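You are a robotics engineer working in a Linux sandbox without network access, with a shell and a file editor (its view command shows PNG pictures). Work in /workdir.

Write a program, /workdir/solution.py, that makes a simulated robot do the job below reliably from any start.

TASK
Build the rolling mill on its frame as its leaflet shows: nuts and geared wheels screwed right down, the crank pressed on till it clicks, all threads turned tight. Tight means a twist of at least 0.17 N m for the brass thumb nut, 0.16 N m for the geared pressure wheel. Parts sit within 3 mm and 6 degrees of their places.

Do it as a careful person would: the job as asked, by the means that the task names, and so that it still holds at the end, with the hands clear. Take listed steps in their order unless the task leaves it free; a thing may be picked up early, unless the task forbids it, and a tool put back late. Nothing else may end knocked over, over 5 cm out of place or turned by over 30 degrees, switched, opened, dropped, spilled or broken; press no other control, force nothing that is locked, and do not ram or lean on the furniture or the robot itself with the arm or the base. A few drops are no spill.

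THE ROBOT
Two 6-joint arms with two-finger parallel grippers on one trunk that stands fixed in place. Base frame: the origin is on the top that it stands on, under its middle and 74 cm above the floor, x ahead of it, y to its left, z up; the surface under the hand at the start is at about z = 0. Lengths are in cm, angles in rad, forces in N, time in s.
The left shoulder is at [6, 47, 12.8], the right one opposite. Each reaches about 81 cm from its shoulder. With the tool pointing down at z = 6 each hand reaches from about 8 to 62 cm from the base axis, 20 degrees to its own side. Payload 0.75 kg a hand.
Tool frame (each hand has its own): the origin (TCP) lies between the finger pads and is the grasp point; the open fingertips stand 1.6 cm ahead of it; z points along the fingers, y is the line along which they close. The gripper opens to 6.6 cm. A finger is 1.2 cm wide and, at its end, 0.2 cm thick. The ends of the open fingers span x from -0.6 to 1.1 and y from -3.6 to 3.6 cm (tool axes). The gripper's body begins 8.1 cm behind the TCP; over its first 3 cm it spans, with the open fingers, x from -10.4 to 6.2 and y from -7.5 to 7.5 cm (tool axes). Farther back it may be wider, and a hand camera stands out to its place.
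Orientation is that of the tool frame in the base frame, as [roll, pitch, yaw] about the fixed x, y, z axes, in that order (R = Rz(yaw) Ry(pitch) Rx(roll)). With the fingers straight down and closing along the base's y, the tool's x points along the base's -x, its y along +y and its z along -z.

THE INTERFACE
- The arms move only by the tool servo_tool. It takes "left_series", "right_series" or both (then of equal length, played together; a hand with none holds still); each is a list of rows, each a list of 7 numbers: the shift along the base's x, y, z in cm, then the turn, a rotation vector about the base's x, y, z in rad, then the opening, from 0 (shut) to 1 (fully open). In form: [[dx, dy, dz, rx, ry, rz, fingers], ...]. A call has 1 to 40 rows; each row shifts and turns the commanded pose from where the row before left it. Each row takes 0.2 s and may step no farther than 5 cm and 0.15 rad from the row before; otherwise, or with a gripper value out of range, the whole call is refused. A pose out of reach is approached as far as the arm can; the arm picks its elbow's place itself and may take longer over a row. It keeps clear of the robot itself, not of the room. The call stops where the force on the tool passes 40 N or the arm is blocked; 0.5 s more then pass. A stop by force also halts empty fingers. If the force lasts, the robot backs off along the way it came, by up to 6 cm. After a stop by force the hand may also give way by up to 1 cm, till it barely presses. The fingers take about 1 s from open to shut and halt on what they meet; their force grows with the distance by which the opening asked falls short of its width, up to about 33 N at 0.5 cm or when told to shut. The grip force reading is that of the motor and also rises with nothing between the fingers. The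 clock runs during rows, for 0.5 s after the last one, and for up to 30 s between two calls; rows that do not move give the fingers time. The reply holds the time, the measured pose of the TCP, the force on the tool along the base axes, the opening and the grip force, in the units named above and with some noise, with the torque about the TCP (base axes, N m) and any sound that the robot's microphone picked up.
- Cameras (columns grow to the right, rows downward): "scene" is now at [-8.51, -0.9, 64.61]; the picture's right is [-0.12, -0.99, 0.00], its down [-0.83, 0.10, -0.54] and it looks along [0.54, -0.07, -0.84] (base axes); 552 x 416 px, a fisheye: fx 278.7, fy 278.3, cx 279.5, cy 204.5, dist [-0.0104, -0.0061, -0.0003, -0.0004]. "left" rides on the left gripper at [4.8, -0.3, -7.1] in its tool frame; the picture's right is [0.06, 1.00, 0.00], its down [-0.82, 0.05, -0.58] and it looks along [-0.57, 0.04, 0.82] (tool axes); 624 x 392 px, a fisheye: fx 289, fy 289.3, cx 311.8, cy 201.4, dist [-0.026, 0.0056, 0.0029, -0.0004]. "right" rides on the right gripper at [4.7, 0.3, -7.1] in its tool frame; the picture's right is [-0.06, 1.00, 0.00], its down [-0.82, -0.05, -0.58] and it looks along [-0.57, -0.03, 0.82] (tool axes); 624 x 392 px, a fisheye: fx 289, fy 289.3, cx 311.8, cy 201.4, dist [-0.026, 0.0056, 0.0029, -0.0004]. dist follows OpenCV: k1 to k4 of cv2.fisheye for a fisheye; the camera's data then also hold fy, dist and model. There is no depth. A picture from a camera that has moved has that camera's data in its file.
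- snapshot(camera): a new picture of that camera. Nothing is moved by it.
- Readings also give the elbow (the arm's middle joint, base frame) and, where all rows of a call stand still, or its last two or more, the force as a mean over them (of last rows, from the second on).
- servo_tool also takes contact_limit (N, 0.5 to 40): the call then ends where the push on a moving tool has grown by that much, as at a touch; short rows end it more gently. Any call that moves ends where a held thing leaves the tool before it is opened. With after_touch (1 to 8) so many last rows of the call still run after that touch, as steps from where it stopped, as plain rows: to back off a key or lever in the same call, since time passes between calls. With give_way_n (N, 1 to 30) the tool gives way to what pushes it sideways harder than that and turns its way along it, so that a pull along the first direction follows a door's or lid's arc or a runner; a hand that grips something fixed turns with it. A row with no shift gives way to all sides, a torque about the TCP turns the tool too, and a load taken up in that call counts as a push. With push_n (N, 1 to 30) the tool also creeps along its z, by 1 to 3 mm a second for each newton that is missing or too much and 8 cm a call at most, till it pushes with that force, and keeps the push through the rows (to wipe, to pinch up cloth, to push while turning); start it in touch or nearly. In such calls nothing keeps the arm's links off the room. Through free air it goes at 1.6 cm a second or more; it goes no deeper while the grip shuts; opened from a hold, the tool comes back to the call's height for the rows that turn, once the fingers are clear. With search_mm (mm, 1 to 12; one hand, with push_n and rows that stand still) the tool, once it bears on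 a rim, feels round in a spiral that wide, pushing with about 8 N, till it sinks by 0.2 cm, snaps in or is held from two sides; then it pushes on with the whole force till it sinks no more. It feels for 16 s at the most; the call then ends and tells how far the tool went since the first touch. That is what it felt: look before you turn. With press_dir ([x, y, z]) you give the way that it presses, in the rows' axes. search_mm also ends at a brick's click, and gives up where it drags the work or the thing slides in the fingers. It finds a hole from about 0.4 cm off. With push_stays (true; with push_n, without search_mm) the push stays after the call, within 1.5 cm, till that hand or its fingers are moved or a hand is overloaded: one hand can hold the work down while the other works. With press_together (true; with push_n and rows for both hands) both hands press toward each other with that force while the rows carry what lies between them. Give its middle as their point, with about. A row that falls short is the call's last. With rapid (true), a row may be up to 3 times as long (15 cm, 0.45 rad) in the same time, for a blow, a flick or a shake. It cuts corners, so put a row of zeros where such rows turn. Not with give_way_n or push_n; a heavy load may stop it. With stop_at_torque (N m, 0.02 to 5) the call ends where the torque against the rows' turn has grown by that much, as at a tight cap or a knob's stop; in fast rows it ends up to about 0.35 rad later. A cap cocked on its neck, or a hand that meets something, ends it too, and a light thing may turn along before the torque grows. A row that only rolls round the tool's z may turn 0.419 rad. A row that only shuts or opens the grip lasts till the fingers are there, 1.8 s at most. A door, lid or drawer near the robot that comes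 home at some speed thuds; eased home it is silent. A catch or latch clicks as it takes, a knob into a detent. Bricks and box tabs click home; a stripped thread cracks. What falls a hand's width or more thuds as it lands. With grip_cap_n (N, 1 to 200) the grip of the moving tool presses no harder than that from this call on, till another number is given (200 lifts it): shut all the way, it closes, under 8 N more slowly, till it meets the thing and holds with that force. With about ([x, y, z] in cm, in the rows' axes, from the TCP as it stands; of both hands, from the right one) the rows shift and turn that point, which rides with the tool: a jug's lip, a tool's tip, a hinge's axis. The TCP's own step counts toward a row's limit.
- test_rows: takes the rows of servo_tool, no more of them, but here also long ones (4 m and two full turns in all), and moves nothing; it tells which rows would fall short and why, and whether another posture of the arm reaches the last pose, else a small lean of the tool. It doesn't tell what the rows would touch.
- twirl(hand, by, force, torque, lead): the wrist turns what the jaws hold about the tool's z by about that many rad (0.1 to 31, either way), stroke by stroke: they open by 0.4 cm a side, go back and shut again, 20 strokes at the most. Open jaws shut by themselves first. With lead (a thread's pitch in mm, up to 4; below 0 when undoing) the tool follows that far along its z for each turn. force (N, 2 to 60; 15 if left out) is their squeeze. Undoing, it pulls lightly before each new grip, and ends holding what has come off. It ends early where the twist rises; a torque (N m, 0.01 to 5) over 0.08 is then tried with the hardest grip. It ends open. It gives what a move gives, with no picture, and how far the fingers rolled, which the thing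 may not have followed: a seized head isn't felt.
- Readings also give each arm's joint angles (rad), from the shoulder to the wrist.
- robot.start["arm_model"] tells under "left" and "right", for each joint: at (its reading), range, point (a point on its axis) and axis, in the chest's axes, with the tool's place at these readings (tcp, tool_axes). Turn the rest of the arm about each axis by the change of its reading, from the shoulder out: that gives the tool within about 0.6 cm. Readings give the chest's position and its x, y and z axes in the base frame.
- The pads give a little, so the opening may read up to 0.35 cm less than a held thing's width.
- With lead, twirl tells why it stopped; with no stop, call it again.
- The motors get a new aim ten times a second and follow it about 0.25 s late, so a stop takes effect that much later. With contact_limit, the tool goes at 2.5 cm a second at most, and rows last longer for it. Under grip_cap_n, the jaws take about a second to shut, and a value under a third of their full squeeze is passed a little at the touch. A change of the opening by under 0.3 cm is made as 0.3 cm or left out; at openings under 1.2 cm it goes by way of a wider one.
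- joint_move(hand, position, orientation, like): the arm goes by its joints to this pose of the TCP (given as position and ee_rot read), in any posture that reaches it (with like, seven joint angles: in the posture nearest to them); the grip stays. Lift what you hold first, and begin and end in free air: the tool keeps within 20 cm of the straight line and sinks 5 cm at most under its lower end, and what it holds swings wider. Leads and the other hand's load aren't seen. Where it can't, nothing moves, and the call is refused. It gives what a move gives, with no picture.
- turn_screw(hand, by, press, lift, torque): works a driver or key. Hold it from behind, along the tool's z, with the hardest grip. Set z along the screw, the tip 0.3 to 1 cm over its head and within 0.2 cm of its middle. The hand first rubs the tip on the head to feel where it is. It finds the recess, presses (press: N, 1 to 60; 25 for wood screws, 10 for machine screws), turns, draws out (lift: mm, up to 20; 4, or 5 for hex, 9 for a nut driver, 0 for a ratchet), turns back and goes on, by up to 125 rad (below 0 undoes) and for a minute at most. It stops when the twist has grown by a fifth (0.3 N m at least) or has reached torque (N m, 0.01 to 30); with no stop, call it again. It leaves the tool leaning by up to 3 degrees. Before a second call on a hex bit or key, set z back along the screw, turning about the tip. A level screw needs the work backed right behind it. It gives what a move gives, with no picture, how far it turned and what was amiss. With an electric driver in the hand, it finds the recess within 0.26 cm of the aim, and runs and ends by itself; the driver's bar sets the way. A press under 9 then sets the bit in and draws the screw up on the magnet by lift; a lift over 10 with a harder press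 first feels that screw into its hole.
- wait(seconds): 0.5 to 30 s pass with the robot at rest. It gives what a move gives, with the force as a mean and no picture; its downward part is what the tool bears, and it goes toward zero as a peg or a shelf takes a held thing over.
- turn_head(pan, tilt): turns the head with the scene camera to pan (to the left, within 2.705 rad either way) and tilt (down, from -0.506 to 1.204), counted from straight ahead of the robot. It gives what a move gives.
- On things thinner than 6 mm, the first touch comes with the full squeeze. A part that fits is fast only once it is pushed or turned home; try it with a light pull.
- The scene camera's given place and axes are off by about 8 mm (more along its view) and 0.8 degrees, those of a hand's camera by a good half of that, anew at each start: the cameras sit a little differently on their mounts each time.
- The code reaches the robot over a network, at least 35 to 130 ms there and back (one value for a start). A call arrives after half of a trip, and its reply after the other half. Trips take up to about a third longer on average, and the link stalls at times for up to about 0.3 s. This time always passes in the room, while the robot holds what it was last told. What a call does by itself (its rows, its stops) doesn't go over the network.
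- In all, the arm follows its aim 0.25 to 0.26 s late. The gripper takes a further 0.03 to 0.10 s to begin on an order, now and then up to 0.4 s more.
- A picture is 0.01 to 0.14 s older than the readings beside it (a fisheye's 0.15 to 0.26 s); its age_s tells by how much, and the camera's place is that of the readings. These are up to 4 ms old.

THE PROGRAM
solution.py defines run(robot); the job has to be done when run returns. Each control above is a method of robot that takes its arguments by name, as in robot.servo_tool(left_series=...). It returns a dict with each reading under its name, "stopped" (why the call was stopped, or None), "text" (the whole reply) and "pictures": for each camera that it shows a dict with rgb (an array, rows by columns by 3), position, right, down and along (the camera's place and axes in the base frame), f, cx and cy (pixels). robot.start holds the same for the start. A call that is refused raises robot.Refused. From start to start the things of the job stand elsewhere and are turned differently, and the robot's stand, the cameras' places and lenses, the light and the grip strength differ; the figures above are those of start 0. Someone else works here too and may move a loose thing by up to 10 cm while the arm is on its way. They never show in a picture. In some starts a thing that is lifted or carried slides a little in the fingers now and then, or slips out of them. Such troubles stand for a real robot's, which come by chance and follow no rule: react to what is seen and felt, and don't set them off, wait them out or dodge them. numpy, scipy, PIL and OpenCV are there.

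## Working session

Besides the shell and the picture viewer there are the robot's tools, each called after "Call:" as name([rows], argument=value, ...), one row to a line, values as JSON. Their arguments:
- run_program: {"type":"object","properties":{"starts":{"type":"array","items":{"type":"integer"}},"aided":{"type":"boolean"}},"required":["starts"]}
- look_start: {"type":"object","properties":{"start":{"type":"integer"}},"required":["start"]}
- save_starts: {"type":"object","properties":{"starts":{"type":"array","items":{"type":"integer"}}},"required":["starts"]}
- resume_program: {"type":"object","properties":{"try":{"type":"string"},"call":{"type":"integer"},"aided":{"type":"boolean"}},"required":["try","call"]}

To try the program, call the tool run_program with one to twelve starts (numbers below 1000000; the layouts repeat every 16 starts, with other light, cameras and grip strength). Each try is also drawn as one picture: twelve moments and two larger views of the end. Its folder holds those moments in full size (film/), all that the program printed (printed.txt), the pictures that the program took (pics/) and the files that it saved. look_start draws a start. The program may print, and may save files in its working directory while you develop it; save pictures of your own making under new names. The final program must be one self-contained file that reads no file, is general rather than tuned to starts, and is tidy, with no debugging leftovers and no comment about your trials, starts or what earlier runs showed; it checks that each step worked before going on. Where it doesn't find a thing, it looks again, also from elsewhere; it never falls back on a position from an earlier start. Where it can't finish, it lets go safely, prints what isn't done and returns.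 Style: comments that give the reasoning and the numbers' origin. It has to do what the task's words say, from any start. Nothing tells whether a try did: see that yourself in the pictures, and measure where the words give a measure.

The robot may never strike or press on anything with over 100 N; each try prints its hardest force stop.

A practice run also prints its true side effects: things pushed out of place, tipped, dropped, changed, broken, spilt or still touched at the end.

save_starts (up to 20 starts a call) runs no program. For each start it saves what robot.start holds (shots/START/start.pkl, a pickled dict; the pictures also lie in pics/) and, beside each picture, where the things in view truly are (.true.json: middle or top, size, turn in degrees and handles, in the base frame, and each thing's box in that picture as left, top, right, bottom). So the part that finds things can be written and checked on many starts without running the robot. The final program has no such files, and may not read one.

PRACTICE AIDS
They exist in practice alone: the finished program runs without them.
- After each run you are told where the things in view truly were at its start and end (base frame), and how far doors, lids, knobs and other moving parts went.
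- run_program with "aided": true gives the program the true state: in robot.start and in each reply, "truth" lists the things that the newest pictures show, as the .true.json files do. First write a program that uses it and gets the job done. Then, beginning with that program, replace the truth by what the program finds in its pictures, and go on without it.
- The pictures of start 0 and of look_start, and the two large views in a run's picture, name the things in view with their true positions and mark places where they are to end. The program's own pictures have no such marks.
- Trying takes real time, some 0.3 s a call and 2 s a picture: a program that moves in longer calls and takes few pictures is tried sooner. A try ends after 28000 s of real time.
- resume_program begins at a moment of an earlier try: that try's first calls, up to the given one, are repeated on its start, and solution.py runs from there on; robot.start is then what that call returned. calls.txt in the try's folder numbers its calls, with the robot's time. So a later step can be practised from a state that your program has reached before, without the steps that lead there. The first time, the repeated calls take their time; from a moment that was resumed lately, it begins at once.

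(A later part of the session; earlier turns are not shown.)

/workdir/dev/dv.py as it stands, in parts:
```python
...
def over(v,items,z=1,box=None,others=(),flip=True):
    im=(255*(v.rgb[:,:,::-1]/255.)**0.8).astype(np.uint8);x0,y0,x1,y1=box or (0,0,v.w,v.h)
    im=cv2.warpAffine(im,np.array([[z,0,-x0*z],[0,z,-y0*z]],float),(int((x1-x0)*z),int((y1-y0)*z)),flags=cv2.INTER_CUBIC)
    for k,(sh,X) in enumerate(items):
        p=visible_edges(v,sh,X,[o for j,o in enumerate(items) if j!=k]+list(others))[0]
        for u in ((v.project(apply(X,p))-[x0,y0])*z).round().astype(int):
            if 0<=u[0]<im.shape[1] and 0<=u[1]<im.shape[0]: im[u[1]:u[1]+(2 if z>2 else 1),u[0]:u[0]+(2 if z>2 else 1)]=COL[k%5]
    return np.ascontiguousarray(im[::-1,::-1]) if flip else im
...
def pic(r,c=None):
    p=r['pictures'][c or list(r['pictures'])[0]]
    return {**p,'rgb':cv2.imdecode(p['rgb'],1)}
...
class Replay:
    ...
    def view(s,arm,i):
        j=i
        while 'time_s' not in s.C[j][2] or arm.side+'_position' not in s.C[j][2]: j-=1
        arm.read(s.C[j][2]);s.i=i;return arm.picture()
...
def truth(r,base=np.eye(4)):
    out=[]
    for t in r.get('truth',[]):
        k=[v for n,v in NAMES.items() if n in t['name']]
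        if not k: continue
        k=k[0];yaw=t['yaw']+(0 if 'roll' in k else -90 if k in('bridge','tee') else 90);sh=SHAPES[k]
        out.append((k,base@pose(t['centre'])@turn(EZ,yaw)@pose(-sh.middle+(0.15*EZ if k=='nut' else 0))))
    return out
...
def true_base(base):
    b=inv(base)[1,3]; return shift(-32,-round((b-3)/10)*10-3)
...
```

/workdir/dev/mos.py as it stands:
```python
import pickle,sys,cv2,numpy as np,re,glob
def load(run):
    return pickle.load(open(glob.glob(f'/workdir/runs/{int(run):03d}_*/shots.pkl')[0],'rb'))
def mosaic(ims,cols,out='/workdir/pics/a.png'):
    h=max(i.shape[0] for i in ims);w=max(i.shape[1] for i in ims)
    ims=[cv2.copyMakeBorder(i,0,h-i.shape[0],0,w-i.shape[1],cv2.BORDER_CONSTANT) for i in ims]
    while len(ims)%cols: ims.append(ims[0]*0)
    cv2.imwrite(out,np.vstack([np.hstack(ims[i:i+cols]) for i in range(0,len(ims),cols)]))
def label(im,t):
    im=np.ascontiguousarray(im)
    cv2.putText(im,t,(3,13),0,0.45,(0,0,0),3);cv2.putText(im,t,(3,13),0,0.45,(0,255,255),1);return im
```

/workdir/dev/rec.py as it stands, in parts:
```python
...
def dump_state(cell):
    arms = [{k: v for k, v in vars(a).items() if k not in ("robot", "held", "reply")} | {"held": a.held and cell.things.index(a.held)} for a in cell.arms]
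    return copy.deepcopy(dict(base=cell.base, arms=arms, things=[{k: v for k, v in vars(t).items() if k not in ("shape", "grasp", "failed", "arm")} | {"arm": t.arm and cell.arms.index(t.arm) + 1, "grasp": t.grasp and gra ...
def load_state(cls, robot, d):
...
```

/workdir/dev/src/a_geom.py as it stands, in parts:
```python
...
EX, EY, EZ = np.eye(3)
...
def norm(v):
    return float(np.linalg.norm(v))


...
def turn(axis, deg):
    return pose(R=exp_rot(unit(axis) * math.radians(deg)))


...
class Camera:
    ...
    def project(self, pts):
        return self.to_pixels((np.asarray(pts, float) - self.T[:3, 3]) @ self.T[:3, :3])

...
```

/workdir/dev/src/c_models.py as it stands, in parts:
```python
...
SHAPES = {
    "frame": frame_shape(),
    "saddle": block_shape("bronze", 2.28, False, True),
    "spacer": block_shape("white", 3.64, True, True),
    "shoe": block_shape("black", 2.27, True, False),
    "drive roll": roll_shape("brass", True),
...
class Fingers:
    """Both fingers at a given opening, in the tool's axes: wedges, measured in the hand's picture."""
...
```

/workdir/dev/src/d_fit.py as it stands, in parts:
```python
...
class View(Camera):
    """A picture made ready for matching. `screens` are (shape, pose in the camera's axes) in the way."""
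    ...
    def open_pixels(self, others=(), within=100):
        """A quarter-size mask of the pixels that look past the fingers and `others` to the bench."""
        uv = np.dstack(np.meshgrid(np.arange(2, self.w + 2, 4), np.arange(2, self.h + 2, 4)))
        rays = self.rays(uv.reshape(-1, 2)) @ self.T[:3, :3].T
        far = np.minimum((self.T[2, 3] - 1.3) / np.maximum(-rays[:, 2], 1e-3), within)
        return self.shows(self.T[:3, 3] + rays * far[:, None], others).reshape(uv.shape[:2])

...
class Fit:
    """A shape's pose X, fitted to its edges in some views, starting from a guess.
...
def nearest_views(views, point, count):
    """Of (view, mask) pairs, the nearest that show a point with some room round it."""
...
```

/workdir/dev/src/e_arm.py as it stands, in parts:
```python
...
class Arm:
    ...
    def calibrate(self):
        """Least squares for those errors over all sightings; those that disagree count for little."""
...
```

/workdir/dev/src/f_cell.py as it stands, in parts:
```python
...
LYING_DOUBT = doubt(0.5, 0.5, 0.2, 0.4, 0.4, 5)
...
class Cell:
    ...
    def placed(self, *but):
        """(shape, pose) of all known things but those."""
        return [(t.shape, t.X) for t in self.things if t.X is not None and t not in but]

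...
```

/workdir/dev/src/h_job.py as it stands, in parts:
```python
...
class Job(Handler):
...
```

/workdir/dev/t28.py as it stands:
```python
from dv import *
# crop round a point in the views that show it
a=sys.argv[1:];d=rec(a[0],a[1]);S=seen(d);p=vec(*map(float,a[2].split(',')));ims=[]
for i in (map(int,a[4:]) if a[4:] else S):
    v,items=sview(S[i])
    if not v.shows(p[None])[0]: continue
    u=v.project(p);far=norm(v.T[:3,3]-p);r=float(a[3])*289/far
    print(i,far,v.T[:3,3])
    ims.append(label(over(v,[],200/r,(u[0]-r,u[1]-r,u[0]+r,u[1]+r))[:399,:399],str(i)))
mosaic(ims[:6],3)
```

Call:
run_program(starts=[0,1,3,9,10,14], aided=true)

```text
start 0: the program ran to its end; ended at 1522 s after 930 calls; force stops 0; side effects: none; picture: runs/026_start0/film.png
truly, at the start (base frame, cm): bronze bearing saddle middle [6.3, 12.7, 1.2], turned -110.0 degrees; bronze bearing saddle middle [56.0, 28.7, 1.2], turned -128.0 degrees; long drive roll middle [20.3, 29.7, 2.8], turned -8.0 degrees; white bearing spacer middle [40.0, 34.7, 1.8], turned 79.0 degrees; white bearing spacer middle [42.7, 26.2, 1.8], turned 136.0 degrees; short top roll middle [27.0, 29.8, 2.8], turned -8.0 degrees; black bearing shoe middle [34.4, -15.0, 1.2], turned 113.0 degrees; black bearing shoe middle [35.0, 17.3, 1.2], turned -120.0 degrees; mill bridge middle [45.2, 6.8, 2.4], turned 79.0 degrees; pinion tee handle middle [47.4, -13.8, 6.5], turned 88.0 degrees; gear guard middle [14.4, 6.4, 6.7], turned 83.0 degrees; feed guide middle [11.7, -4.5, 4.8], turned -103.0 degrees; brass thumb nut middle [27.3, -13.1, 0.7], turned -122.0 degrees; geared pressure wheel middle [42.8, -4.5, 3.0], turned -173.0 degrees; brass thumb nut middle [18.5, -6.8, 0.7],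 turned 69.0 degrees; geared pressure wheel middle [55.1, -23.8, 3.0], turned 93.0 degrees
truly, at the end (base frame, cm): long drive roll middle [32.0, 2.9, 8.5], turned 0.0 degrees; short top roll middle [32.0, 3.6, 12.1], turned 0.0 degrees; mill bridge middle [32.0, 3.0, 17.4], turned 90.0 degrees; pinion tee handle middle [32.0, 3.0, 19.9], turned -90.0 degrees; gear guard middle [31.9, 10.8, 7.9], turned -90.0 degrees; feed guide middle [27.3, 3.1, 6.0], turned -90.0 degrees; brass thumb nut middle [34.7, -1.1, 16.9], turned -145.0 degrees; geared pressure wheel middle [32.0, -1.1, 17.5], turned -139.0 degrees; brass thumb nut middle [29.3, 7.1, 16.9], turned 72.0 degrees; geared pressure wheel middle [32.0, 7.1, 17.5], turned 127.0 degrees; mill crank middle [32.1, -5.3, 5.7], turned 1.0 degrees; small acrylic sign middle [28.7, -43.5, 3.5], turned -90.0 degrees; stepped plywood cheek middle [39.0, -40.5, 10.9], turned -90.0 degrees; blue painted spool middle [20.0, -39.3, 2.2], turned 90.0 degrees; stepped plywood cheek middle [39.0, -46.5, 10.9], turned -90.0 degrees; white painted spool middle [20.0, -33.5, 2.2], turned 90.0 degrees
crank side nut: the crank side nut has come off its thread
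tee handle: the tee does not go in
The mill is built.
sim 1521.9 real 1932 cpu 120 calls 931 pics 167 at 13:31:00

start 1: the program ran to its end; ended at 1359 s after 798 calls; force stops 0; side effects: none; picture: runs/026_start1/film.png
truly, at the start (base frame, cm): bronze bearing saddle middle [45.1, 15.9, 1.2], turned -32.0 degrees; bronze bearing saddle middle [40.9, 30.2, 1.2], turned 122.0 degrees; long drive roll middle [12.8, 17.4, 2.8], turned -4.0 degrees; white bearing spacer middle [43.7, 45.0, 1.8], turned 157.0 degrees; white bearing spacer middle [46.1, 0.1, 1.8], turned 77.0 degrees; short top roll middle [19.5, 17.9, 2.8], turned -4.0 degrees; black bearing shoe middle [47.0, 6.6, 1.2], turned 12.0 degrees; black bearing shoe middle [56.2, 31.1, 1.2], turned 157.0 degrees; mill bridge middle [31.4, -17.7, 2.4], turned -99.0 degrees; pinion tee handle middle [46.7, -13.3, 6.5], turned 90.0 degrees; gear guard middle [20.9, -0.6, 6.7], turned -90.0 degrees; feed guide middle [12.8, -2.2, 4.8], turned 86.0 degrees; brass thumb nut middle [17.1, -8.0, 0.7], turned 178.0 degrees; geared pressure wheel middle [46.6, -6.3, 3.5], turned 90.0 degrees; brass thumb nut middle [17.6, -17.3, 0.7], turned 108.0 degrees; geared pressure wheel middle [47.5, -29.1, 3.0], turned 146.0 degrees
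truly, at the end (base frame, cm): bronze bearing saddle middle [32.0, -1.0, 7.4], turned 90.0 degrees; long drive roll middle [32.0, 2.9, 8.5], turned 0.0 degrees; white bearing spacer middle [32.0, -1.2, 10.3], turned -90.0 degrees; short top roll middle [32.0, 3.7, 12.1], turned 0.0 degrees; black bearing shoe middle [32.0, -1.0, 13.3], turned 90.0 degrees; black bearing shoe middle [32.0, 7.1, 13.3], turned 91.0 degrees; mill bridge middle [32.1, 2.9, 17.4], turned -90.0 degrees; pinion tee handle middle [32.1, 2.9, 19.9], turned 89.0 degrees; gear guard middle [32.1, 10.8, 7.9], turned -90.0 degrees; feed guide middle [27.4, 3.1, 6.0], turned -90.0 degrees; brass thumb nut middle [29.3, 7.1, 16.9], turned -173.0 degrees; geared pressure wheel middle [32.1, -1.2, 17.5], turned 78.0 degrees; brass thumb nut middle [34.7, -1.1, 16.9], turned 88.0 degrees; geared pressure wheel middle [32.1, 7.0, 17.5], turned -151.0 degrees; mill crank middle [32.0, -5.3, 5.7], turned 3.0 degrees; small acrylic sign middle [28.7, -43.5, 3.5], turned -90.0 degrees
The mill is built.
sim 1359.3 real 1632 cpu 109 calls 799 pics 139 at 13:26:22

start 3: the program ran to its end; ended at 1451 s after 855 calls; force stops 1, the hardest at 40 N; side effects: none; picture: runs/026_start3/film.png
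truly, at the start (base frame, cm): bronze bearing saddle middle [43.2, 2.0, 1.2], turned -74.0 degrees; bronze bearing saddle middle [26.3, 13.8, 1.2], turned -95.0 degrees; long drive roll middle [10.8, 7.1, 2.8], turned 27.0 degrees; white bearing spacer middle [26.9, 23.7, 1.8], turned -7.0 degrees; white bearing spacer middle [40.1, -4.2, 1.8], turned -155.0 degrees; short top roll middle [16.2, 10.9, 2.8], turned 27.0 degrees; black bearing shoe middle [9.2, 22.7, 1.2], turned -120.0 degrees; black bearing shoe middle [36.4, 14.9, 1.2], turned 117.0 degrees; mill bridge middle [29.6, -24.9, 2.4], turned -87.0 degrees; pinion tee handle middle [45.5, -27.7, 6.5], turned 95.0 degrees; gear guard middle [10.5, -7.9, 6.7], turned 173.0 degrees; feed guide middle [11.2, -29.5, 4.8], turned 140.0 degrees; brass thumb nut middle [19.2, -15.3, 0.7], turned 116.0 degrees; geared pressure wheel middle [44.3, -12.4, 3.0], turned 118.0 degrees; brass thumb nut middle [23.2, -33.3, 0.7], turned 76.0 degrees; geared pressure wheel middle [46.1, -34.7, 3.5], turned 95.0 degrees
truly, at the end (base frame, cm): bronze bearing saddle middle [32.0, -2.8, 7.4], turned -90.0 degrees; bronze bearing saddle middle [32.0, -11.2, 7.4], turned 90.0 degrees; long drive roll middle [32.0, -7.1, 8.5], turned -180.0 degrees; white bearing spacer middle [32.0, -2.8, 10.3], turned -90.0 degrees; white bearing spacer middle [32.0, -11.2, 10.3], turned 90.0 degrees; short top roll middle [32.0, -6.4, 12.1], turned 0.0 degrees; black bearing shoe middle [32.0, -11.2, 13.3], turned -90.0 degrees; black bearing shoe middle [32.0, -2.9, 13.3], turned 90.0 degrees; mill bridge middle [32.1, -7.1, 17.4], turned -90.0 degrees; pinion tee handle middle [32.1, -7.1, 19.9], turned 90.0 degrees; gear guard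 middle [31.9, 0.7, 7.9], turned -91.0 degrees; feed guide middle [27.4, -7.0, 6.0], turned -90.0 degrees; brass thumb nut middle [29.3, -2.9, 16.9], turned 104.0 degrees; geared pressure wheel middle [32.1, -11.2, 17.5], turned 144.0 degrees; brass thumb nut middle [34.7, -11.1, 16.9], turned 86.0 degrees; geared pressure wheel middle [32.1, -3.0, 17.5], turned 97.0 degrees
crank side saddle: the saddle slipped out of the fingers
gear side shoe: the shoe is not where it was
crank side shoe: the crank side shoe is not seen in its place
The mill is built.
sim 1451.1 real 1794 cpu 111 calls 856 pics 154 at 13:28:39

start 9: the program ran to its end; ended at 706 s after 437 calls; force stops 0; side effects: none; picture: runs/026_start9/film.png
truly, at the start (base frame, cm): bronze bearing saddle middle [54.1, 35.0, 1.2], turned -71.0 degrees; bronze bearing saddle middle [11.0, 12.7, 1.2], turned 26.0 degrees; long drive roll middle [16.1, 25.9, 2.8], turned 32.0 degrees; white bearing spacer middle [47.7, 25.6, 1.8], turned 152.0 degrees; white bearing spacer middle [46.2, -0.3, 1.8], turned -84.0 degrees; short top roll middle [21.1, 30.3, 2.8], turned 32.0 degrees; black bearing shoe middle [44.4, 13.2, 1.2], turned 11.0 degrees; black bearing shoe middle [43.9, 6.1, 1.2], turned 107.0 degrees; mill bridge middle [27.5, -14.1, 2.4], turned 174.0 degrees; pinion tee handle middle [46.8, -14.7, 6.5], turned 83.0 degrees; gear guard middle [20.0, 5.6, 6.7], turned 43.0 degrees; feed guide middle [22.6, -25.2, 4.8], turned -30.0 degrees; brass thumb nut middle [20.9, -0.9, 0.7], turned 155.0 degrees; geared pressure wheel middle [47.6, -7.8, 3.5], turned 83.0 degrees; brass thumb nut middle [5.5, -8.6, 0.7], turned -60.0 degrees; geared pressure wheel middle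 [46.9, -31.4, 3.0], turned -37.0 degrees
truly, at the end (base frame, cm): bronze bearing saddle middle [32.0, -1.1, 7.4], turned -90.0 degrees; long drive roll middle [32.0, 2.8, 8.5], turned 0.0 degrees; white bearing spacer middle [32.0, 7.2, 10.3], turned 90.0 degrees; white bearing spacer middle [32.0, -1.0, 10.3], turned -90.0 degrees; short top roll middle [31.9, 3.9, 12.1], turned 0.0 degrees; black bearing shoe middle [32.0, 7.1, 13.3], turned 90.0 degrees; black bearing shoe middle [32.0, -1.1, 13.3], turned 90.0 degrees; mill bridge middle [32.1, 2.9, 17.4], turned -90.0 degrees; pinion tee handle middle [46.8, -14.7, 6.5], turned 83.0 degrees; gear guard middle [32.0, 10.8, 7.9], turned -90.0 degrees; feed guide middle [27.4, 3.1, 6.0], turned -90.0 degrees; brass thumb nut middle [29.3, 7.1, 16.9], turned -106.0 degrees; geared pressure wheel middle [47.6, -7.8, 3.5], turned 83.0 degrees; brass thumb nut middle [5.5, -8.6, 0.7], turned -60.0 degrees; geared pressure wheel middle [46.9, -31.4, 3.0], turned -37.0 degrees; mill crank middle [34.8, -26.2, 2.9], turned 47.0 degrees
crank side nut: the nut is not where it was
crank side nut: the right arm has no clear way
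crank side nut: the right arm has no clear way
crank side nut: the right arm has no clear way
crank side nut: the right arm has no clear way
crank side nut: the right arm has no clear way
crank side nut: the right arm has no clear way
crank side nut: the right arm has no clear way
FAILED Missing('eight tries at the crank side nut have failed')
sim 705.7 real 959 cpu 68 calls 438 pics 97 at 13:15:12

start 10: the program ran to its end; ended at 119 s after 57 calls; force stops 0; side effects: none; picture: runs/026_start10/film.png
truly, at the start (base frame, cm): bronze bearing saddle middle [12.2, 16.5, 1.2], turned 1.0 degrees; bronze bearing saddle middle [4.2, 32.2, 1.2], turned -115.0 degrees; long drive roll middle [31.4, 33.7, 2.8], turned 8.0 degrees; white bearing spacer middle [17.6, 21.5, 1.8], turned 15.0 degrees; white bearing spacer middle [23.1, 34.4, 1.8], turned -147.0 degrees; short top roll middle [37.8, 35.6, 2.8], turned 8.0 degrees; black bearing shoe middle [46.1, 22.2, 1.2], turned 62.0 degrees; black bearing shoe middle [45.1, 39.9, 1.2], turned 143.0 degrees; mill bridge middle [30.7, -6.2, 2.4], turned -96.0 degrees; pinion tee handle middle [45.8, -6.3, 6.5], turned 93.0 degrees; gear guard middle [45.9, 9.8, 6.7], turned 159.0 degrees; feed guide middle [11.9, -9.0, 4.8], turned 63.0 degrees; brass thumb nut middle [17.7, 4.9, 0.7], turned 106.0 degrees; geared pressure wheel middle [45.4, 0.7, 3.5], turned 93.0 degrees; brass thumb nut middle [8.0, 2.6, 0.7], turned 43.0 degrees; geared pressure wheel middle [45.4, -21.5, 3.0], turned -110.0 degrees
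truly, at the end (base frame, cm): bronze bearing saddle middle [32.0, 17.1, 7.4], turned 90.0 degrees; bronze bearing saddle middle [-2.6, 31.2, 1.2], turned -108.0 degrees; long drive roll middle [31.4, 33.7, 2.8], turned 8.0 degrees; white bearing spacer middle [17.6, 21.5, 1.8], turned 15.0 degrees; black bearing shoe middle [46.1, 22.2, 1.2], turned 62.0 degrees; black bearing shoe middle [45.1, 39.9, 1.2], turned 143.0 degrees; mill bridge middle [30.7, -6.2, 2.4], turned -96.0 degrees; pinion tee handle middle [45.8, -6.3, 6.5], turned 93.0 degrees; gear guard middle [45.9, 9.8, 6.7], turned 159.0 degrees; feed guide middle [11.9, -9.0, 4.8], turned 63.0 degrees; brass thumb nut middle [17.7, 4.9, 0.7], turned 106.0 degrees; geared pressure wheel middle [45.4, 0.7, 3.5], turned 93.0 degrees; brass thumb nut middle [8.0, 2.6, 0.7], turned 43.0 degrees; geared pressure wheel middle [45.4, -21.5, 3.0], turned -110.0 degrees; mill crank middle [38.7, -5.6, 2.9], turned -93.0 degrees; roll cradle middle [34.6, 34.4, 1.4], turned -82.0 degrees
crank side saddle: the saddle is not where it was
crank side saddle: the left arm has no clear way
crank side saddle: the left arm has no clear way
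crank side saddle: the left arm has no clear way
crank side saddle: the left arm has no clear way
crank side saddle: the left arm has no clear way
crank side saddle: the left arm has no clear way
crank side saddle: the left arm has no clear way
FAILED Missing('eight tries at the crank side saddle have failed')
sim 119.2 real 213 cpu 33 calls 58 pics 21 at 13:02:20

start 14: the program ran to its end; ended at 619 s after 328 calls; force stops 0; side effects: none; picture: runs/026_start14/film.png
truly, at the start (base frame, cm): bronze bearing saddle middle [47.5, 26.6, 1.2], turned -69.0 degrees; bronze bearing saddle middle [56.7, 51.8, 1.2], turned -78.0 degrees; long drive roll middle [23.6, 50.3, 2.8], turned -8.0 degrees; white bearing spacer middle [40.2, 50.8, 1.8], turned -24.0 degrees; white bearing spacer middle [41.1, 31.8, 1.8], turned 166.0 degrees; short top roll middle [30.2, 50.3, 2.8], turned -8.0 degrees; black bearing shoe middle [43.2, 43.0, 1.2], turned -152.0 degrees; black bearing shoe middle [3.4, 32.6, 1.2], turned -115.0 degrees; mill bridge middle [4.7, 20.0, 2.4], turned -66.0 degrees; pinion tee handle middle [46.7, -0.3, 6.5], turned 91.0 degrees; gear guard middle [37.7, 4.8, 6.7], turned -161.0 degrees; feed guide middle [25.2, -4.8, 4.8], turned 152.0 degrees; brass thumb nut middle [16.3, 19.5, 0.7], turned 22.0 degrees; geared pressure wheel middle [44.6, 15.3, 3.0], turned 132.0 degrees; brass thumb nut middle [19.1, 7.9, 0.7], turned 53.0 degrees; geared pressure wheel middle [50.4, -8.5, 3.0], turned -78.0 degrees
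truly, at the end (base frame, cm): bronze bearing saddle middle [32.0, 18.9, 7.4], turned -90.0 degrees; long drive roll middle [32.0, 22.7, 8.5], turned 180.0 degrees; white bearing spacer middle [32.0, 18.8, 10.3], turned -90.0 degrees; short top roll middle [32.0, 23.7, 12.1], turned 179.0 degrees; black bearing shoe middle [32.0, 27.1, 13.3], turned -90.0 degrees; black bearing shoe middle [32.0, 18.9, 13.3], turned 89.0 degrees; mill bridge middle [4.7, 20.0, 2.4], turned -66.0 degrees; pinion tee handle middle [46.7, -0.3, 6.5], turned 91.0 degrees; gear guard middle [32.0, 30.8, 7.9], turned -90.0 degrees; feed guide middle [25.2, -4.8, 4.8], turned 152.0 degrees; brass thumb nut middle [16.3, 19.5, 0.7], turned 22.0 degrees; geared pressure wheel middle [44.6, 15.3, 3.0], turned 132.0 degrees; brass thumb nut middle [19.1, 7.9, 0.7], turned 53.0 degrees; geared pressure wheel middle [50.4, -8.5, 3.0], turned -78.0 degrees; mill crank middle [37.4, -5.4, 2.9], turned 107.0 degrees; roll cradle middle [26.7, 50.1, 1.5], turned -99.0 degrees
feed guide: the guide is not where it was
feed guide: the guide is not where it was
feed guide: the guide is not where it was
FAILED Missing('the guide is nowhere to be seen')
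sim 619.1 real 946 cpu 130 calls 329 pics 105 at 13:14:34
```

```bash
cd /workdir/dev && cat lg; ./lg 26 10 "===== crank side saddle 0" "xxx" 30 | cut -c1-170; echo; ./lg 26 9 "===== crank side nut 0" "xxx" 24 | cut -c1-170
```

```text
#!/bin/bash
# lg run start from-pattern [exclude] [n]
grep -hv "^#.*snap\|^find\|^plan\|^go\|^frame${4:+\\|$4}" /workdir/runs/$(printf %03d $1)_*start$2/log.txt | sed -n "/$3/,\$p" | sed -E 's/ +/ /g; s/([ [-])0\./\1./g; s/; the commanded pose.*//' | cut -c1-420 | head -${5:-60}
===== crank side saddle 0 110.10 55
fetch crank side saddle left lean 56.26 [. . 1.15] [-27.9 19.3 -.07] tilt .01 relay False
locate saddle .14 .00 140.00 [-.66 -.27 .43] 1.93
TROUBLE the saddle is not where it was
===== crank side saddle 1 119.20 57
TROUBLE the left arm has no clear way
===== crank side saddle 2 119.20 57
TROUBLE the left arm has no clear way
===== crank side saddle 3 119.20 57
TROUBLE the left arm has no clear way
===== crank side saddle 4 119.20 57
TROUBLE the left arm has no clear way
===== crank side saddle 5 119.20 57
TROUBLE the left arm has no clear way
===== crank side saddle 6 119.20 57
TROUBLE the left arm has no clear way
===== crank side saddle 7 119.20 57
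TROUBLE the left arm has no clear way
Traceback (most recent call last):
 File "solution.py", line 2208, in run
 persist(seat.name, job.fit, seat)
 ~~~~~~~^^^^^^^^^^^^^^^^^^^^^^^^^^
 File "solution.py", line 2136, in persist
 raise Missing(f"eight tries at the {name} have failed")
<run_path>.Missing: eight tries at the crank side saddle have failed


===== crank side nut 0 694.80 432
fetch crank side nut right lean .01 [. . .9] [-26.51 -11.63 -.05] tilt .01 relay False
locate nut .47 .85 85.50 [-.04 -.04 .08] .24
locate nut .40 .60 95.50 [ .02 -.03 .01] .27
TROUBLE the nut is not where it was
===== crank side nut 1 705.70 437
TROUBLE the right arm has no clear way
===== crank side nut 2 705.70 437
TROUBLE the right arm has no clear way
===== crank side nut 3 705.70 437
TROUBLE the right arm has no clear way
===== crank side nut 4 705.70 437
TROUBLE the right arm has no clear way
===== crank side nut 5 705.70 437
TROUBLE the right arm has no clear way
===== crank side nut 6 705.70 437
TROUBLE the right arm has no clear way
===== crank side nut 7 705.70 437
TROUBLE the right arm has no clear way
Traceback (most recent call last):
 File "solution.py", line 2208, in run
 persist(seat.name, job.fit, seat)
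 ~~~~~~~^^^^^^^^^^^^^^^^^^^^^^^^^^
 File "solution.py", line 2136, in persist
```

```bash
cd /workdir/dev && ./lg 26 14 "===== feed guide 0" "^frame\|^go" 70 | cut -c1-200; grep "find guide" ../runs/026_start14/log.txt
```

```text
===== feed guide 0 415.50 255
fetch feed guide left lean 22.50 [-.3 . 9.1] [27.07 22.39 .02] tilt .01 relay (array([-16.02, -19.53, . ]), .0)
locate guide .20 .96 230.00 [ .24 -1.93 .05] 179.63
TROUBLE the guide is not where it was
===== feed guide 1 424.50 257
LOST guide 262 16
 fits .18(-6,0,3 t0 n50) .15(-5,2,3 t13 n48) .15(-6,-0,4 t0 n50) .14(-6,0,2 t0 n50) .13(22,20,0 t0 n451)
LOST guide 268 26
 fits .31(22,6,-0 t2 n188) .29(22,6,-0 t0 n174) .26(22,6,10 t180 n175) .22(20,6,8 t164 n100) .18(-6,0,3 t0 n50)
fetch feed guide left lean 10.79 [-.3 . 9.1] [21.94 6.34 -.1 ] tilt .46 relay False
locate guide .16 .96 111.00 [ 2.25 .37 -.02] 174.09
TROUBLE the guide is not where it was
===== feed guide 2 460.40 269
LOST guide 276 16
 fits .21(22,5,-0 t8 n538) .19(23,5,-0 t0 n486) .19(28,7,0 t0 n476) .17(28,8,0 t5 n479) .16(30,10,2 t87 n590)
LOST guide 284 26
 fits .29(-1,4,24 t177 n80) .22(-0,2,15 t20 n156) .20(-1,4,24 t180 n48) .15(28,7,0 t0 n677) .15(28,7,0 t1 n668)
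fetch feed guide left lean 67.97 [. . 4.6] [-1.45 4.08 24.18] tilt 176.52 relay (array([-17.3 , -20.24, 1.61]), 78.0)
locate guide .17 .56 307.00 [-.32 .61 -.07] 1.18
TROUBLE the guide is not where it was
===== feed guide 3 513.80 285
LOST guide 292 16
 fits .43(1,-1,9 t154 n17) .35(2,-13,3 t78 n17) .18(1,1,14 t180 n275) .16(2,-4,11 t180 n27) .13(-0,1,14 t168 n271)
LOST guide 303 26
 fits .17(22,10,0 t0 n794) .16(22,8,0 t0 n756) .15(20,7,2 t87 n529) .15(21,8,0 t75 n514) .14(21,8,2 t78 n518)
LOST guide 329 99
 fits .19(21,17,2 t87 n777) .16(20,7,1 t78 n554) .16(20,7,1 t79 n520) .15(-31,-18,2 t87 n528) .14(21,17,2 t85 n752)
Traceback (most recent call last):
 File "solution.py", line 2208, in run
 persist(seat.name, job.fit, seat)
 ~~~~~~~^^^^^^^^^^^^^^^^^^^^^^^^^^
 File "solution.py", line 2130, in persist
 return action(*arguments)
 File "solution.py", line 2087, in fit
 thing = self.fetch(seat)
 File "solution.py", line 2067, in fetch
 self.find_again(thing, [seat.X @ shift(z=h) for h in np.arange(0, seat.entry + .6, .8)])
 ~~~~~~~~~~~~~~~^^^^^^^^^^^^^^^^^^^^^^^^^^^^^^^^^^^^^^^^^^^^^^^^^^^^^^^^^^^^^^^^^^^^^^^^^^^
 File "solution.py", line 1533, in find_again
 raise Missing(f"the {thing.kind} is nowhere to be seen")
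<run_path>.Missing: the guide is nowhere to be seen

find guide 0.37/0.17(-6,-29) 0.24/0.10(-28,-22) 0.24/0.07(9,10) 0.18/0.06(13,-5)
find guide 0.37/0.17(-6,-29) 0.36/0.08(-7,46) 0.34/0.21(27,22) 0.34/0.18(26,-23) 0.28/0.11(-11,23) 0.26/0.11(18,-15) 0.24/0.10(-28,-22) 0.24/0.07(9,10)
```

```bash
cd /workdir/dev && sed -n 1,290p src/d_fit.py | grep -v "^\s*$" | sed -n 1,270p; sed -n 324,360p src/d_fit.py
```

```text
from c_models import *  # DEV
# ------------------------------------------------------------------------------------------------
# Seeing: a coarse search by outline and colour, then a fit of the shape's edges to the picture.
# ------------------------------------------------------------------------------------------------
# The range of each paint in log brightness, log red/green and log green/blue, all taken against the
# colour of the mill's mat in the same camera, which cancels exposure and colour cast (9: no limit).
PAINTS = {
    "black": ((-9, -0.7), (-0.15, 0.03), (-0.19, 0.05)),
    "blue": ((-9, 0.15), (-9, -0.17), (-9, -0.3)),
    "brass": ((-0.9, 9), (-0.04, 0.28), (0.18, 9)),
    "yellow": ((-1.0, 9), (0.03, 0.27), (0.5, 9)),
    "bronze": ((-1.0, 0.3), (0.16, 0.55), (0.17, 0.75)),
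    "red": ((-1.2, 9), (0.45, 9), (-0.22, 0.2)),
    "steel": ((-0.8, 9), (-0.12, 0.02), (-0.19, -0.05)),
    "white": ((-0.45, 9), (-0.11, -0.02), (-0.17, -0.03)),
    "wood": ((-0.8, 9), (0.04, 0.2), (0.07, 0.3)),
}
PAINT_BLUR = (0.3, 0.045, 0.07)    # how fast the likeness fades outside those ranges
PAINT_INDEX = {name: i for i, name in enumerate(PAINTS)}
DIRECTIONS = 8                     # edge directions told apart in the search
def bench_colour(rgb):
    """A first guess at the mat's colour: a little warmer than the picture's lighter pixels."""
    p = rgb[::4, ::4].reshape(-1, 3).astype(float)
    p = p[p.min(1) > 0.3 * np.percentile(p.min(1), 90)]
    lo, hi = np.percentile(p.sum(1), [40, 90])
    return p[(p.sum(1) >= lo) & (p.sum(1) <= hi)].mean(0) * (1.05, 1, 0.96)
def sample(image, uv):
    uv = np.asarray(uv, np.float32)
    return cv2.remap(image, uv[..., 0], uv[..., 1], cv2.INTER_LINEAR, borderMode=cv2.BORDER_REPLICATE)
class View(Camera):
    """A picture made ready for matching. `screens` are (shape, pose in the camera's axes) in the way."""
    def __init__(self, picture, white):
        super().__init__(picture)
        self.soft = cv2.GaussianBlur(self.rgb.astype(np.float32), (0, 0), 0.6)
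        self.white, self.screens, self.maps = white, [], {}
    def placed(self, T):
        other = copy.copy(self)
        other.T = T
        return other
    def inside(self, uv):
        """Which pixels lie in the picture and in the lens's image circle."""
        return ((uv > 3).all(-1) & (uv < (self.w - 4, self.h - 4)).all(-1)
                & (np.linalg.norm(uv - self.c, axis=-1) < 0.49 * self.w))
    def shows(self, pts, others=()):
        seen = self.inside(self.project(pts))
        screens = [(shape, self.T @ X) for shape, X in self.screens]
        if seen.any():
            seen[seen] = ~hidden_by([*screens, *others], pts[seen], self.T[:3, 3])
        return seen
    def open_pixels(self, others=(), within=100):
        """A quarter-size mask of the pixels that look past the fingers and `others` to the bench."""
        uv = np.dstack(np.meshgrid(np.arange(2, self.w + 2, 4), np.arange(2, self.h + 2, 4)))
        rays = self.rays(uv.reshape(-1, 2)) @ self.T[:3, :3].T
        far = np.minimum((self.T[2, 3] - 1.3) / np.maximum(-rays[:, 2], 1e-3), within)
        return self.shows(self.T[:3, 3] + rays * far[:, None], others).reshape(uv.shape[:2])
    def paint_maps(self):
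        """For each paint, how like it each pixel is (0 to 255)."""
        if "paint" not in self.maps:
            c = np.log(self.soft / self.white.astype(np.float32) + np.float32(0.04))
            traits = (c.max(2), c[..., 0] - c[..., 1], c[..., 1] - c[..., 2])
            self.maps["paint"] = np.array([
                255 * np.exp(-0.5 * sum(((x - np.clip(x, *span)) / blur) ** 2
                                        for x, span, blur in zip(traits, spans, PAINT_BLUR)))
                for spans in PAINTS.values()]).astype(np.uint8)
            for name in ("brass", "bronze", "steel", "white"):      # glare hides a bright paint's hue
                layer = self.maps["paint"][PAINT_INDEX[name]]
                layer[(self.soft[..., 0] > 245) & (traits[0] > 0.2) & (layer < 180)] = 180
        return self.maps["paint"]
    def edge_maps(self, slack):
        """For each direction, how clearly an edge of it passes within `slack` pixels (0 to 255)."""
        if slack not in self.maps:
            gx, gy = (cv2.Sobel(self.soft, cv2.CV_32F, a, 1 - a) / 8 for a in (1, 0))
            xx, xy, yy = (gx * gx).sum(2), (gx * gy).sum(2), (gy * gy).sum(2)
            power = xx + yy + 1e-6
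            clear = power / (power + (2.5 + 0.03 * self.soft.mean(2)) ** 2)
            disc = cv2.getStructuringElement(cv2.MORPH_ELLIPSE, (2 * slack + 1, 2 * slack + 1))
            maps = []
            for a in np.arange(DIRECTIONS) * math.pi / DIRECTIONS:
                c, s = math.cos(a), math.sin(a)
                m = 255 * clear * ((xx * s * s - 2 * xy * c * s + yy * c * c) / power) ** 5
                maps.append(cv2.GaussianBlur(cv2.dilate(m, disc), (0, 0), 0.3 + 0.5 * slack))
            self.maps[slack] = np.array(maps).astype(np.uint8)
        return self.maps[slack]
    def detail_maps(self):
        """Where each paint shows. The bench may pass for a pale one, but it has no edges."""
        if "detail" not in self.maps:
            edges = np.minimum(cv2.blur(np.sort(self.edge_maps(2), 0)[-4], (7, 7)) / np.float32(90) + 0.15, 1)
            self.maps["detail"] = np.array([cv2.blur(m, (7, 7)) * (1 if name in ("yellow", "blue") else edges)
                                            for name, m in zip(PAINTS, self.paint_maps())], np.uint8)
        return self.maps["detail"]
    def look_up(self, maps, layer, uv):
        return maps[layer, np.clip(uv[..., 1] + 0.5, 0, self.h - 1).astype(int),
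                    np.clip(uv[..., 0] + 0.5, 0, self.w - 1).astype(int)] / np.float32(255)
def direction_index(d):
    return np.round(np.arctan2(d[..., 1], d[..., 0]) * (DIRECTIONS / math.pi)).astype(int) % DIRECTIONS
@functools.lru_cache(maxsize=None)
def template(kind, bearing, rise, close):
    """A fixed number of edge and face points of a kind, as seen from a direction (in 15 deg steps)."""
    shape, a, b = SHAPES[kind], math.radians(15 * bearing), math.radians(15 * rise + 7.5)
    eye = shape.middle + (shape.radius + (12 if close else 35)) * vec(
        math.cos(a) * math.cos(b), math.sin(a) * math.cos(b), math.sin(b))
    p, t, outline = shape.seen_edges(eye)
    # Points are drawn by the length that their edge has in the picture; creases show less surely.
    share = np.cumsum(np.linalg.norm(np.cross(t, unit(eye - shape.middle)), axis=1) * np.where(outline, 1, 0.4))
    i = np.searchsorted(share, spread(0, share[-1], share[-1] / 64))
    skin, paint = shape.seen_skin(eye)
    j = spread(0, len(skin), len(skin) / 32).astype(int)
    return np.vstack([p[i], p[i] + 0.05 * t[i], skin[j]]).astype(np.float32), [PAINT_INDEX[n] for n in paint[j]]
def match(view, kind, poses, slack, mask):
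    """For many poses of a kind: how well each matches the picture (0 to 1) and how much of it shows."""
    C = (inv(view.T) @ poses).astype(np.float32)
    eye = -np.einsum("mji,mj->mi", C[:, :3, :3], C[:, :3, 3]) - SHAPES[kind].middle
    far = np.linalg.norm(eye, axis=1)
    keys = np.column_stack([np.round(np.degrees(np.arctan2(eye[:, 1], eye[:, 0])) / 15) % 24,
                            np.degrees(np.arcsin(0.999 * eye[:, 2] / far)) // 15, far < 22]).astype(int)
    _, first, which = np.unique(keys @ (1, 48, 24), return_index=True, return_inverse=True)
    points, paints = (np.array(a)[which] for a in zip(*(template(kind, *k) for k in keys[first].tolist())))
    uv = view.to_pixels(points @ C[:, :3, :3].transpose(0, 2, 1) + C[:, None, :3, 3])
    cell = np.clip(uv / 4, 0, (mask.shape[1] - 1, mask.shape[0] - 1)).astype(int)
    seen = mask[cell[..., 1], cell[..., 0]]
    edge = view.look_up(view.edge_maps(slack), direction_index(uv[:, 64:128] - uv[:, :64]), uv[:, :64])
    paint = view.look_up(view.paint_maps(), paints, uv[:, 128:])
    edge = (edge * seen[:, :64]).sum(1) / (seen[:, :64].sum(1) + 1)
    paint = (paint * seen[:, 128:]).sum(1) / (seen[:, 128:].sum(1) + 1)
    return edge * (0.15 + 0.85 * paint), seen.mean(1)
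def edge_pixels(view, X, p, t):
    """Where edge points of a shape at X fall in the picture, and the edge's normal there."""
    uv = view.project(apply(X, p))
    along = view.project(apply(X, p + 0.01 * t)) - uv
    along /= np.linalg.norm(along, axis=1, keepdims=True) + 1e-12
    return uv, np.column_stack([-along[:, 1], along[:, 0]])
def steps_across(view, uv, normal, reach):
    """The three strongest colour steps on a line across each edge point: offsets (px), strengths."""
    s = np.arange(-reach - 1.5, reach + 1.6, 0.5)
    line = uv[:, None] + s[None, :, None] * normal[:, None]
    along = np.column_stack([normal[:, 1], -normal[:, 0]])[:, None]
    left, middle, right = (sample(view.soft, line + k * along) for k in (-1.2, 0, 1.2))
    colour = (left + middle + right) / 3
    slope = np.linalg.norm(colour[:, 4:] + colour[:, 3:-1] - colour[:, 1:-3] - colour[:, :-4], axis=2) / 3
    askew = np.linalg.norm(left - right, axis=2)[:, 3:-3] / 2.4
    a, b, c = slope[:, :-2], slope[:, 1:-1], slope[:, 2:]
    offset = s[3:-3] + 0.25 * (a - c) / np.minimum(a - 2 * b + c, -1e-6)
    # A step counts by its size against the grain, which grows with brightness, and only where it
    # runs along the edge.
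    grain = 2.0 + 0.025 * colour[:, 3:-3].mean(2)
    strength = np.where((b > a) & (b >= c), b * b / (b * b + grain ** 2 + 6 * askew ** 2), 0)
    best = np.argsort(-strength, axis=1)[:, :3]
    strength = np.take_along_axis(strength, best, 1)
    return np.where(strength > 0, np.take_along_axis(offset, best, 1), 99), strength
def visible_edges(view, shape, X, others):
    """The edge points that show in a view, thinned out to about one in 2.5 pixels."""
    p, t, outline = shape.seen_edges(apply(inv(X), view.T[:3, 3]))
    uv, normal = edge_pixels(view, X, p, t)
    i = np.unique((uv // 2.5).astype(int) @ (8, 80000) + direction_index(normal), return_index=True)[1]
    i = i[view.shows(apply(X, p[i]), others)]
    return p[i], t[i], outline[i]
class Fit:
    """A shape's pose X, fitted to its edges in some views, starting from a guess.
    `cover` is the guess's covariance in the axes of `about`, and `reach` how many pixels it may be
    off. `edges` is the share of the outline that was found, and `cover` then that of the result.
    """
    def __init__(self, views, shape, X, cover, others=(), about=None, reach=6):
        self.shape, self.views, self.others = shape, views, others
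        self.about = about = pose(apply(X, shape.middle)) if about is None else about
        prior = np.linalg.inv(cover)
        back, guess = inv(about), X
        for width in [w for w in (14, 9, 6, 4, 2.5, 1.6) if w <= reach * 0.7] + [1.0, 0.8]:
            seen = [(view, *visible_edges(view, shape, X, others)) for view in views]
            lines = [self._scan(view, X, p, t, outline, 2 * width + 1) for view, p, t, outline in seen if len(p) > 3]
            for _ in range(4):
                H, g, found, self.count = np.zeros((6, 6)), np.zeros(6), 0.0, 0.0
                for view, p, trust, uv0, normal, offsets, strengths in lines:
                    pw = apply(X, p)
                    uv = view.project(pw + 1e-3 * np.vstack([0 * EX, about[:3, :3].T])[:, None])
                    G = ((uv[1:] - uv[0]) * normal).sum(2).T / 1e-3
                    J = np.hstack([G, np.cross(apply(back, pw), G)])
                    left = offsets - ((uv[0] - uv0) * normal).sum(1, keepdims=True)
                    w = strengths / (1 + (left / width) ** 2) ** 2
                    r, w = left[np.arange(len(p)), w.argmax(1)], w.max(1) * trust
                    found, self.count = found + w.sum(), self.count + trust.sum()
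                    w = w / max(width, 1.2) ** 2    # neighbouring points err together
                    H, g = H + J.T @ (J * w[:, None]), g + J.T @ (w * r)
                step = np.linalg.solve(H + prior, g - prior @ untwist(back @ X @ inv(guess) @ about))
                X = about @ twist(1.2 * step) @ back @ X
        self.X, self.cover, self.edges = X, np.linalg.inv(H + prior), found / (self.count + 5)
        self.guess, self.information, self.moved = guess, H, untwist(back @ X @ inv(guess) @ about)
    def camera_alone(self, eye, floor):
        """For a fit about the eye: where the picture alone puts it in the shape's axes, and the weight."""
        information = self.information + np.linalg.inv(doubt(5, 5, 5, 10, 10, 10))
        moved = np.linalg.solve(information, np.linalg.solve(self.cover, self.moved))
        return inv(self.guess) @ eye @ inv(twist(moved)), np.linalg.inv(2 * np.linalg.inv(information) + floor)
    @staticmethod
    def _scan(view, X, p, t, outline, reach):
        uv, normal = edge_pixels(view, X, p, t)
        return (view, p, np.where(outline, 1.0, 0.5), uv, normal, *steps_across(view, uv, normal, reach))
    def colour(self):
        """The share of the shape's visible faces that have its paint."""
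        found, count = 0.0, 1.0
        for view in self.views:
            p, paint = self.shape.seen_skin(apply(inv(self.X), view.T[:3, 3]))
            p = apply(self.X, p)
            seen = view.shows(p, self.others)
            layers = np.array([PAINT_INDEX[name] for name in paint[seen]], int)
            found += view.look_up(view.paint_maps(), layers, view.project(p[seen])).sum()
            count += seen.sum()
        return found / count
    @property
    def quality(self):
        return self.edges * (0.15 + 0.85 * self.colour)
SCATTER = np.random.default_rng(0).normal(size=(1500, 6))
SCATTER[0] = 0
def match_all(views, kind, poses, slack):
    """How well poses match in (view, mask) pairs; a view counts by how much it shows."""
    scores, shown = np.array([match(view, kind, poses, slack, mask) for view, mask in views]).transpose(1, 0, 2)
    return (scores * shown ** 2).sum(0) / ((shown ** 2).sum(0) + 0.15) if len(views) > 1 else scores[0]
def seek(views, kind, X, cover, about, slack=3):
    """The best matching poses among many drawn round a guess, narrowed down in three rounds."""
    steps, root = np.zeros((1, 6)), np.linalg.cholesky(cover)
    for scale, count, reach in ((1.3, 1500, slack + 1), (0.35, 600, slack), (0.12, 300, 1)):
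        steps = np.resize(steps, (count, 6)) + scale * SCATTER[:count]
        twists, poses = steps @ root.T, np.tile(np.eye(4), (count, 1, 1))
        poses[:, :3, 3], poses[:, :3, :3] = twists[:, :3], Rotation.from_rotvec(twists[:, 3:]).as_matrix()
        poses = about @ poses @ inv(about) @ X
        best = np.argsort(0.002 * (steps ** 2).sum(1) - match_all(views, kind, poses, reach))[:15]
        steps = steps[best]
    return poses[best]
def upright_poses(spots, yaws, rest):
    """Every spot with every yaw, for a thing that rests there in the pose `rest`."""
    poses = np.tile(np.array([turn(EZ, yaw) @ rest for yaw in yaws]), (len(spots), 1, 1))
    poses[:, :3, 3] += np.repeat(spots, len(yaws), 0)
    return poses
def grid(x0, x1, y0, y1, step, z=0.0):
    return np.array(np.meshgrid(spread(x0, x1, step), spread(y0, y1, step), z)).reshape(3, -1).T
def best_apart(poses, scores, count, apart):
    """The best poses, no two of them nearer than `apart`."""
    scores, chosen = scores.copy(), []
    while len(chosen) < count and len(scores) and scores.max() > 0:
        i = int(scores.argmax())
        chosen.append((poses[i], float(scores[i])))
        scores[np.linalg.norm(poses[:, :3, 3] - poses[i, :3, 3], axis=1) < apart] = 0
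    return chosen


def search(views, kind, rest, spots, tries):
    """Likely poses, best first, of a kind that lies as in `rest`, at any turn, on one of the spots.

    `views` are (view, mask) pairs. Spots are picked where the kind's bulkiest piece shows in its
    paint from all sides, and the whole shape is then matched round each of them."""
    core = SHAPES[kind].core
    middle = apply(rest @ core.T, (core.lo + core.hi) / 2)
    rest, points = shift(*-middle[:2]) @ rest, spots + middle[2] * EZ
    total, count = np.zeros(len(spots)), np.zeros(len(spots))
    for view, mask in views:
        uv = view.project(points)
        cell = np.clip(uv / 4, 0, vec(*mask.shape[::-1]) - 1).astype(int)
        weight = mask[cell[:, 1], cell[:, 0]] * (40 / np.linalg.norm(points - view.T[:3, 3], axis=1).clip(25)) ** 3
        total += weight * view.look_up(view.detail_maps(), PAINT_INDEX[core.paint], uv)
        count += weight
    period, found = TURN_PERIOD.get(kind, 360) if tilt_of(rest) < 1 else 360, []
    large = SHAPES[kind].radius > 5
    for X, _ in best_apart(upright_poses(spots, [0], np.eye(4)), total / (count + 0.3), tries, 3.0):
        near, (x, y, z), yaw = nearest_views(views, X[:3, 3] + middle[2] * EZ, 4), X[:3, 3], 0
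        for span, step, yaws, slack in ((2.1 if large else 1.5, 0.6, np.arange(0, period, 12 if large else 15), 3), (0.5, 0.2, (-8, -4, 0, 4, 8), 1)):
            if near:
                yaws = yaw + np.array(yaws if period > 1 else [0])
                local = grid(x - span, x + span, y - span, y + span, step, z)
                poses = upright_poses(local, yaws, rest)
                scores = match_all(near[:3 if slack > 1 else 4], kind, poses, slack)
                best = int(scores.argmax())
                (x, y, z), yaw = local[best // len(yaws)], yaws[best % len(yaws)]
        if near:
            found.append((float(scores[best]), poses[best], near))
    found.sort(key=lambda f: -f[0])
    return [f for i, f in enumerate(found)
            if not any(norm(f[1][:3, 3] - g[1][:3, 3]) < 1 and angle_between(f[1], g[1]) < 20 for g in found[:i])]
```

```bash
cd /workdir/dev && python t28.py 26 14 -6.5,-28,5 9 2>&1 | head -3; python t28.py 26 14 " -6.5,-28,5" 9 | head -12; ls *.py | tr '\n' ' '
```

```text
88 40.617242934828965 [ 0.28  4.96 27.75]
90 39.44140134978608 [ 0.27  5.   25.51]
94 36.40907100982947 [ 0.1   5.   18.88]
88 40.617242934828965 [ 0.28  4.96 27.75]
90 39.44140134978608 [ 0.27  5.   25.51]
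94 36.40907100982947 [ 0.1   5.   18.88]
106 40.06885545378994 [ 0.23  4.73 27.11]
141 33.575212236209076 [-4.76 -3.76 28.16]
143 32.06888805158265 [-4.78 -3.89 26.08]
154 32.695448176834454 [-4.75 -3.94 27.06]
165 40.6169547854128 [ 0.37  4.94 27.75]
167 39.4086718551535 [ 0.17  5.13 25.27]
173 37.97549654897607 [ 0.12  5.07 22.45]
184 40.17876783883124 [ 0.22  4.91 27.05]
235 29.525162174018273 [  8.98 -16.71  27.47]
ba.py base0.py build.py devhead.py dv.py ed.py fake.py kin0.py lay.py mk.py mos.py photo_base.py pm.py rec.py sh.py show.py t1.py t10.py t11.py t12.py t13.py t14.py t15.py t16.py t17.py t18.py t19.py t2.py t20.py t21.py t22.py t23.py t24.py t25.py t26.py t27.py t28.py t29.py t3.py t30.py t31.py t32.py t33.py t34.py t35.py t36.py t4.py t40.py t41.py t42.py t43.py t44.py t5.py t6.py t7.py t8.py t9.py x_fine.py x_job.py x_s2.py x_survey.py zoom.py 
```

```bash
cd /workdir/dev && grep -l "find_parts" t*.py; cat $(grep -l "find_parts" t*.py | tail -1) | head -40; sed -n 1,12p ../runs/026_start14/log.txt | cut -c1-150
```

```text
t21.py
from dv import *
import a_geom
for st in map(int,sys.argv[2:]):
    R=Replay(sys.argv[1],st);c=Cell(R);V=[];a_geom.ECHO=False;t=time.time();LOG.clear()
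    for arm in c.arms: V+=c.calibrate(arm,[R.view(arm,i) for i,k in enumerate(R.C) if k[0]=='snapshot' and k[1]['camera']==arm.side][:7])
    c.find_parts(V);print(st,round(time.time()-t),[l for l in LOG if l.startswith('find wheel')])
    for k,X in truth(R.start,true_base(c.base)):
        e=min([(norm(t.X[:3,3]-X[:3,3]),abs(wrap(yaw_of(t.X)-yaw_of(X),TURN_PERIOD.get(k,360)))) for t in c.things if t.kind==k and t.X is not None]+[(99,0)])
        if e[0]>.5 or (e[1]>3 and k!='wheel'): print('BAD',k,X[:3,3],e)
===== survey 0 0 0
go left 0.25 2 1 [-6.77 13.72 33.  ]
go right 0.25 2 1 [ -3.5  -34.79  27.85]
#3 snap right t=8.2
go right 0.25 2 1 [-11.61 -26.5   24.73]
#5 snap right t=10.4
go right 0.25 2 1 [ -4.06 -20.49  25.06]
#7 snap right t=12.8
go right 0.25 2 1 [-12.53 -17.15  23.62]
#9 snap right t=15.2
go right 0.25 2 1 [-13.62 -22.28  27.73]
#11 snap right t=17.5
```

```bash
cd /workdir/dev && cat > sv.py <<'E'
from dv import *
import a_geom
a_geom.ECHO=False
def survey_views(run,st):
    f=f'/tmp/sv_{run}_{st}.pkl';R=Replay(run,st)
    ids={side:[i for i,k in enumerate(R.C) if k[0]=='snapshot' and k[1]['camera']==side and i<31][:7] for side in('left','right')}
    if not os.path.exists(f):
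        c=Job(R);V=[]
        for arm in c.arms: V+=c.calibrate(arm,[R.view(arm,i) for i in ids[arm.side]])
        pickle.dump((dump_state(c),[(v.white,v.T,v.screens[0][1]) for v in V]),open(f,'wb'))
    s,P=pickle.load(open(f,'rb'));c=load_state(Job,R,s);V=[]
    for i,(w,T,S) in zip(ids['left']+ids['right'],P):
        v=View(pic(R.C[i][2]),w).placed(T);v.screens=[(Fingers(6.6),S)];V.append(v)
    st0=R.start if 'truth' in R.start else None
    return c,V,st0 and truth(st0,true_base(c.base))
def crop(v,items,p,rad,size=300):
    u=v.project(p);r=rad*289/norm(v.T[:3,3]-p)
    return over(v,items,size/2/r,(u[0]-r,u[1]-r,u[0]+r,u[1]+r))[:size-1,:size-1]
E
cat > t50.py <<'E'
from sv import *
c,V,T=survey_views(26,14);X=[X for k,X in T if k=='guide'][0];ims=[]
M=[(v,v.open_pixels([(SHAPES['frame'],np.eye(4))])) for v in V]
for yaw in (0,180):
  for v,_ in nearest_views(M,X[:3,3]+4*EZ,4):
    f=Fit([v],SHAPES['guide'],X@turn(EZ,yaw),LYING_DOUBT);print(yaw,f.edges,f.colour,f.count,f.X[:3,3]-X[:3,3])
    if not yaw: ims+=[crop(v,[],X[:3,3]+5*EZ,8),crop(v,[(SHAPES['guide'],X)],X[:3,3]+5*EZ,8)]
mosaic(ims,4)
E
python t50.py
```

```text
0 0.34273525821464074 0.9364004952566964 251.5 [ 0.01 -0.13 -0.13]
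0 0.40771493417722127 0.9944081483063875 193.0 [ 0.02 -0.15 -0.05]
0 0.2745928395023599 0.8593291799113538 137.5 [ 0.01  0.09 -0.04]
0 0.3889048747831116 0.8110821971577176 161.0 [ 0.04 -0.11 -0.  ]
180 0.23995086019353387 0.893975810000771 256.0 [ 0.07 -0.19 -0.03]
180 0.1652181060873727 0.9817585695911367 229.0 [-0.11 -0.53  0.07]
180 0.1834322900095369 0.8211624099685623 141.5 [-0.01  0.09 -0.07]
180 0.26611970775528443 0.7576792428919996 169.0 [ 0.04 -0.08  0.02]
```

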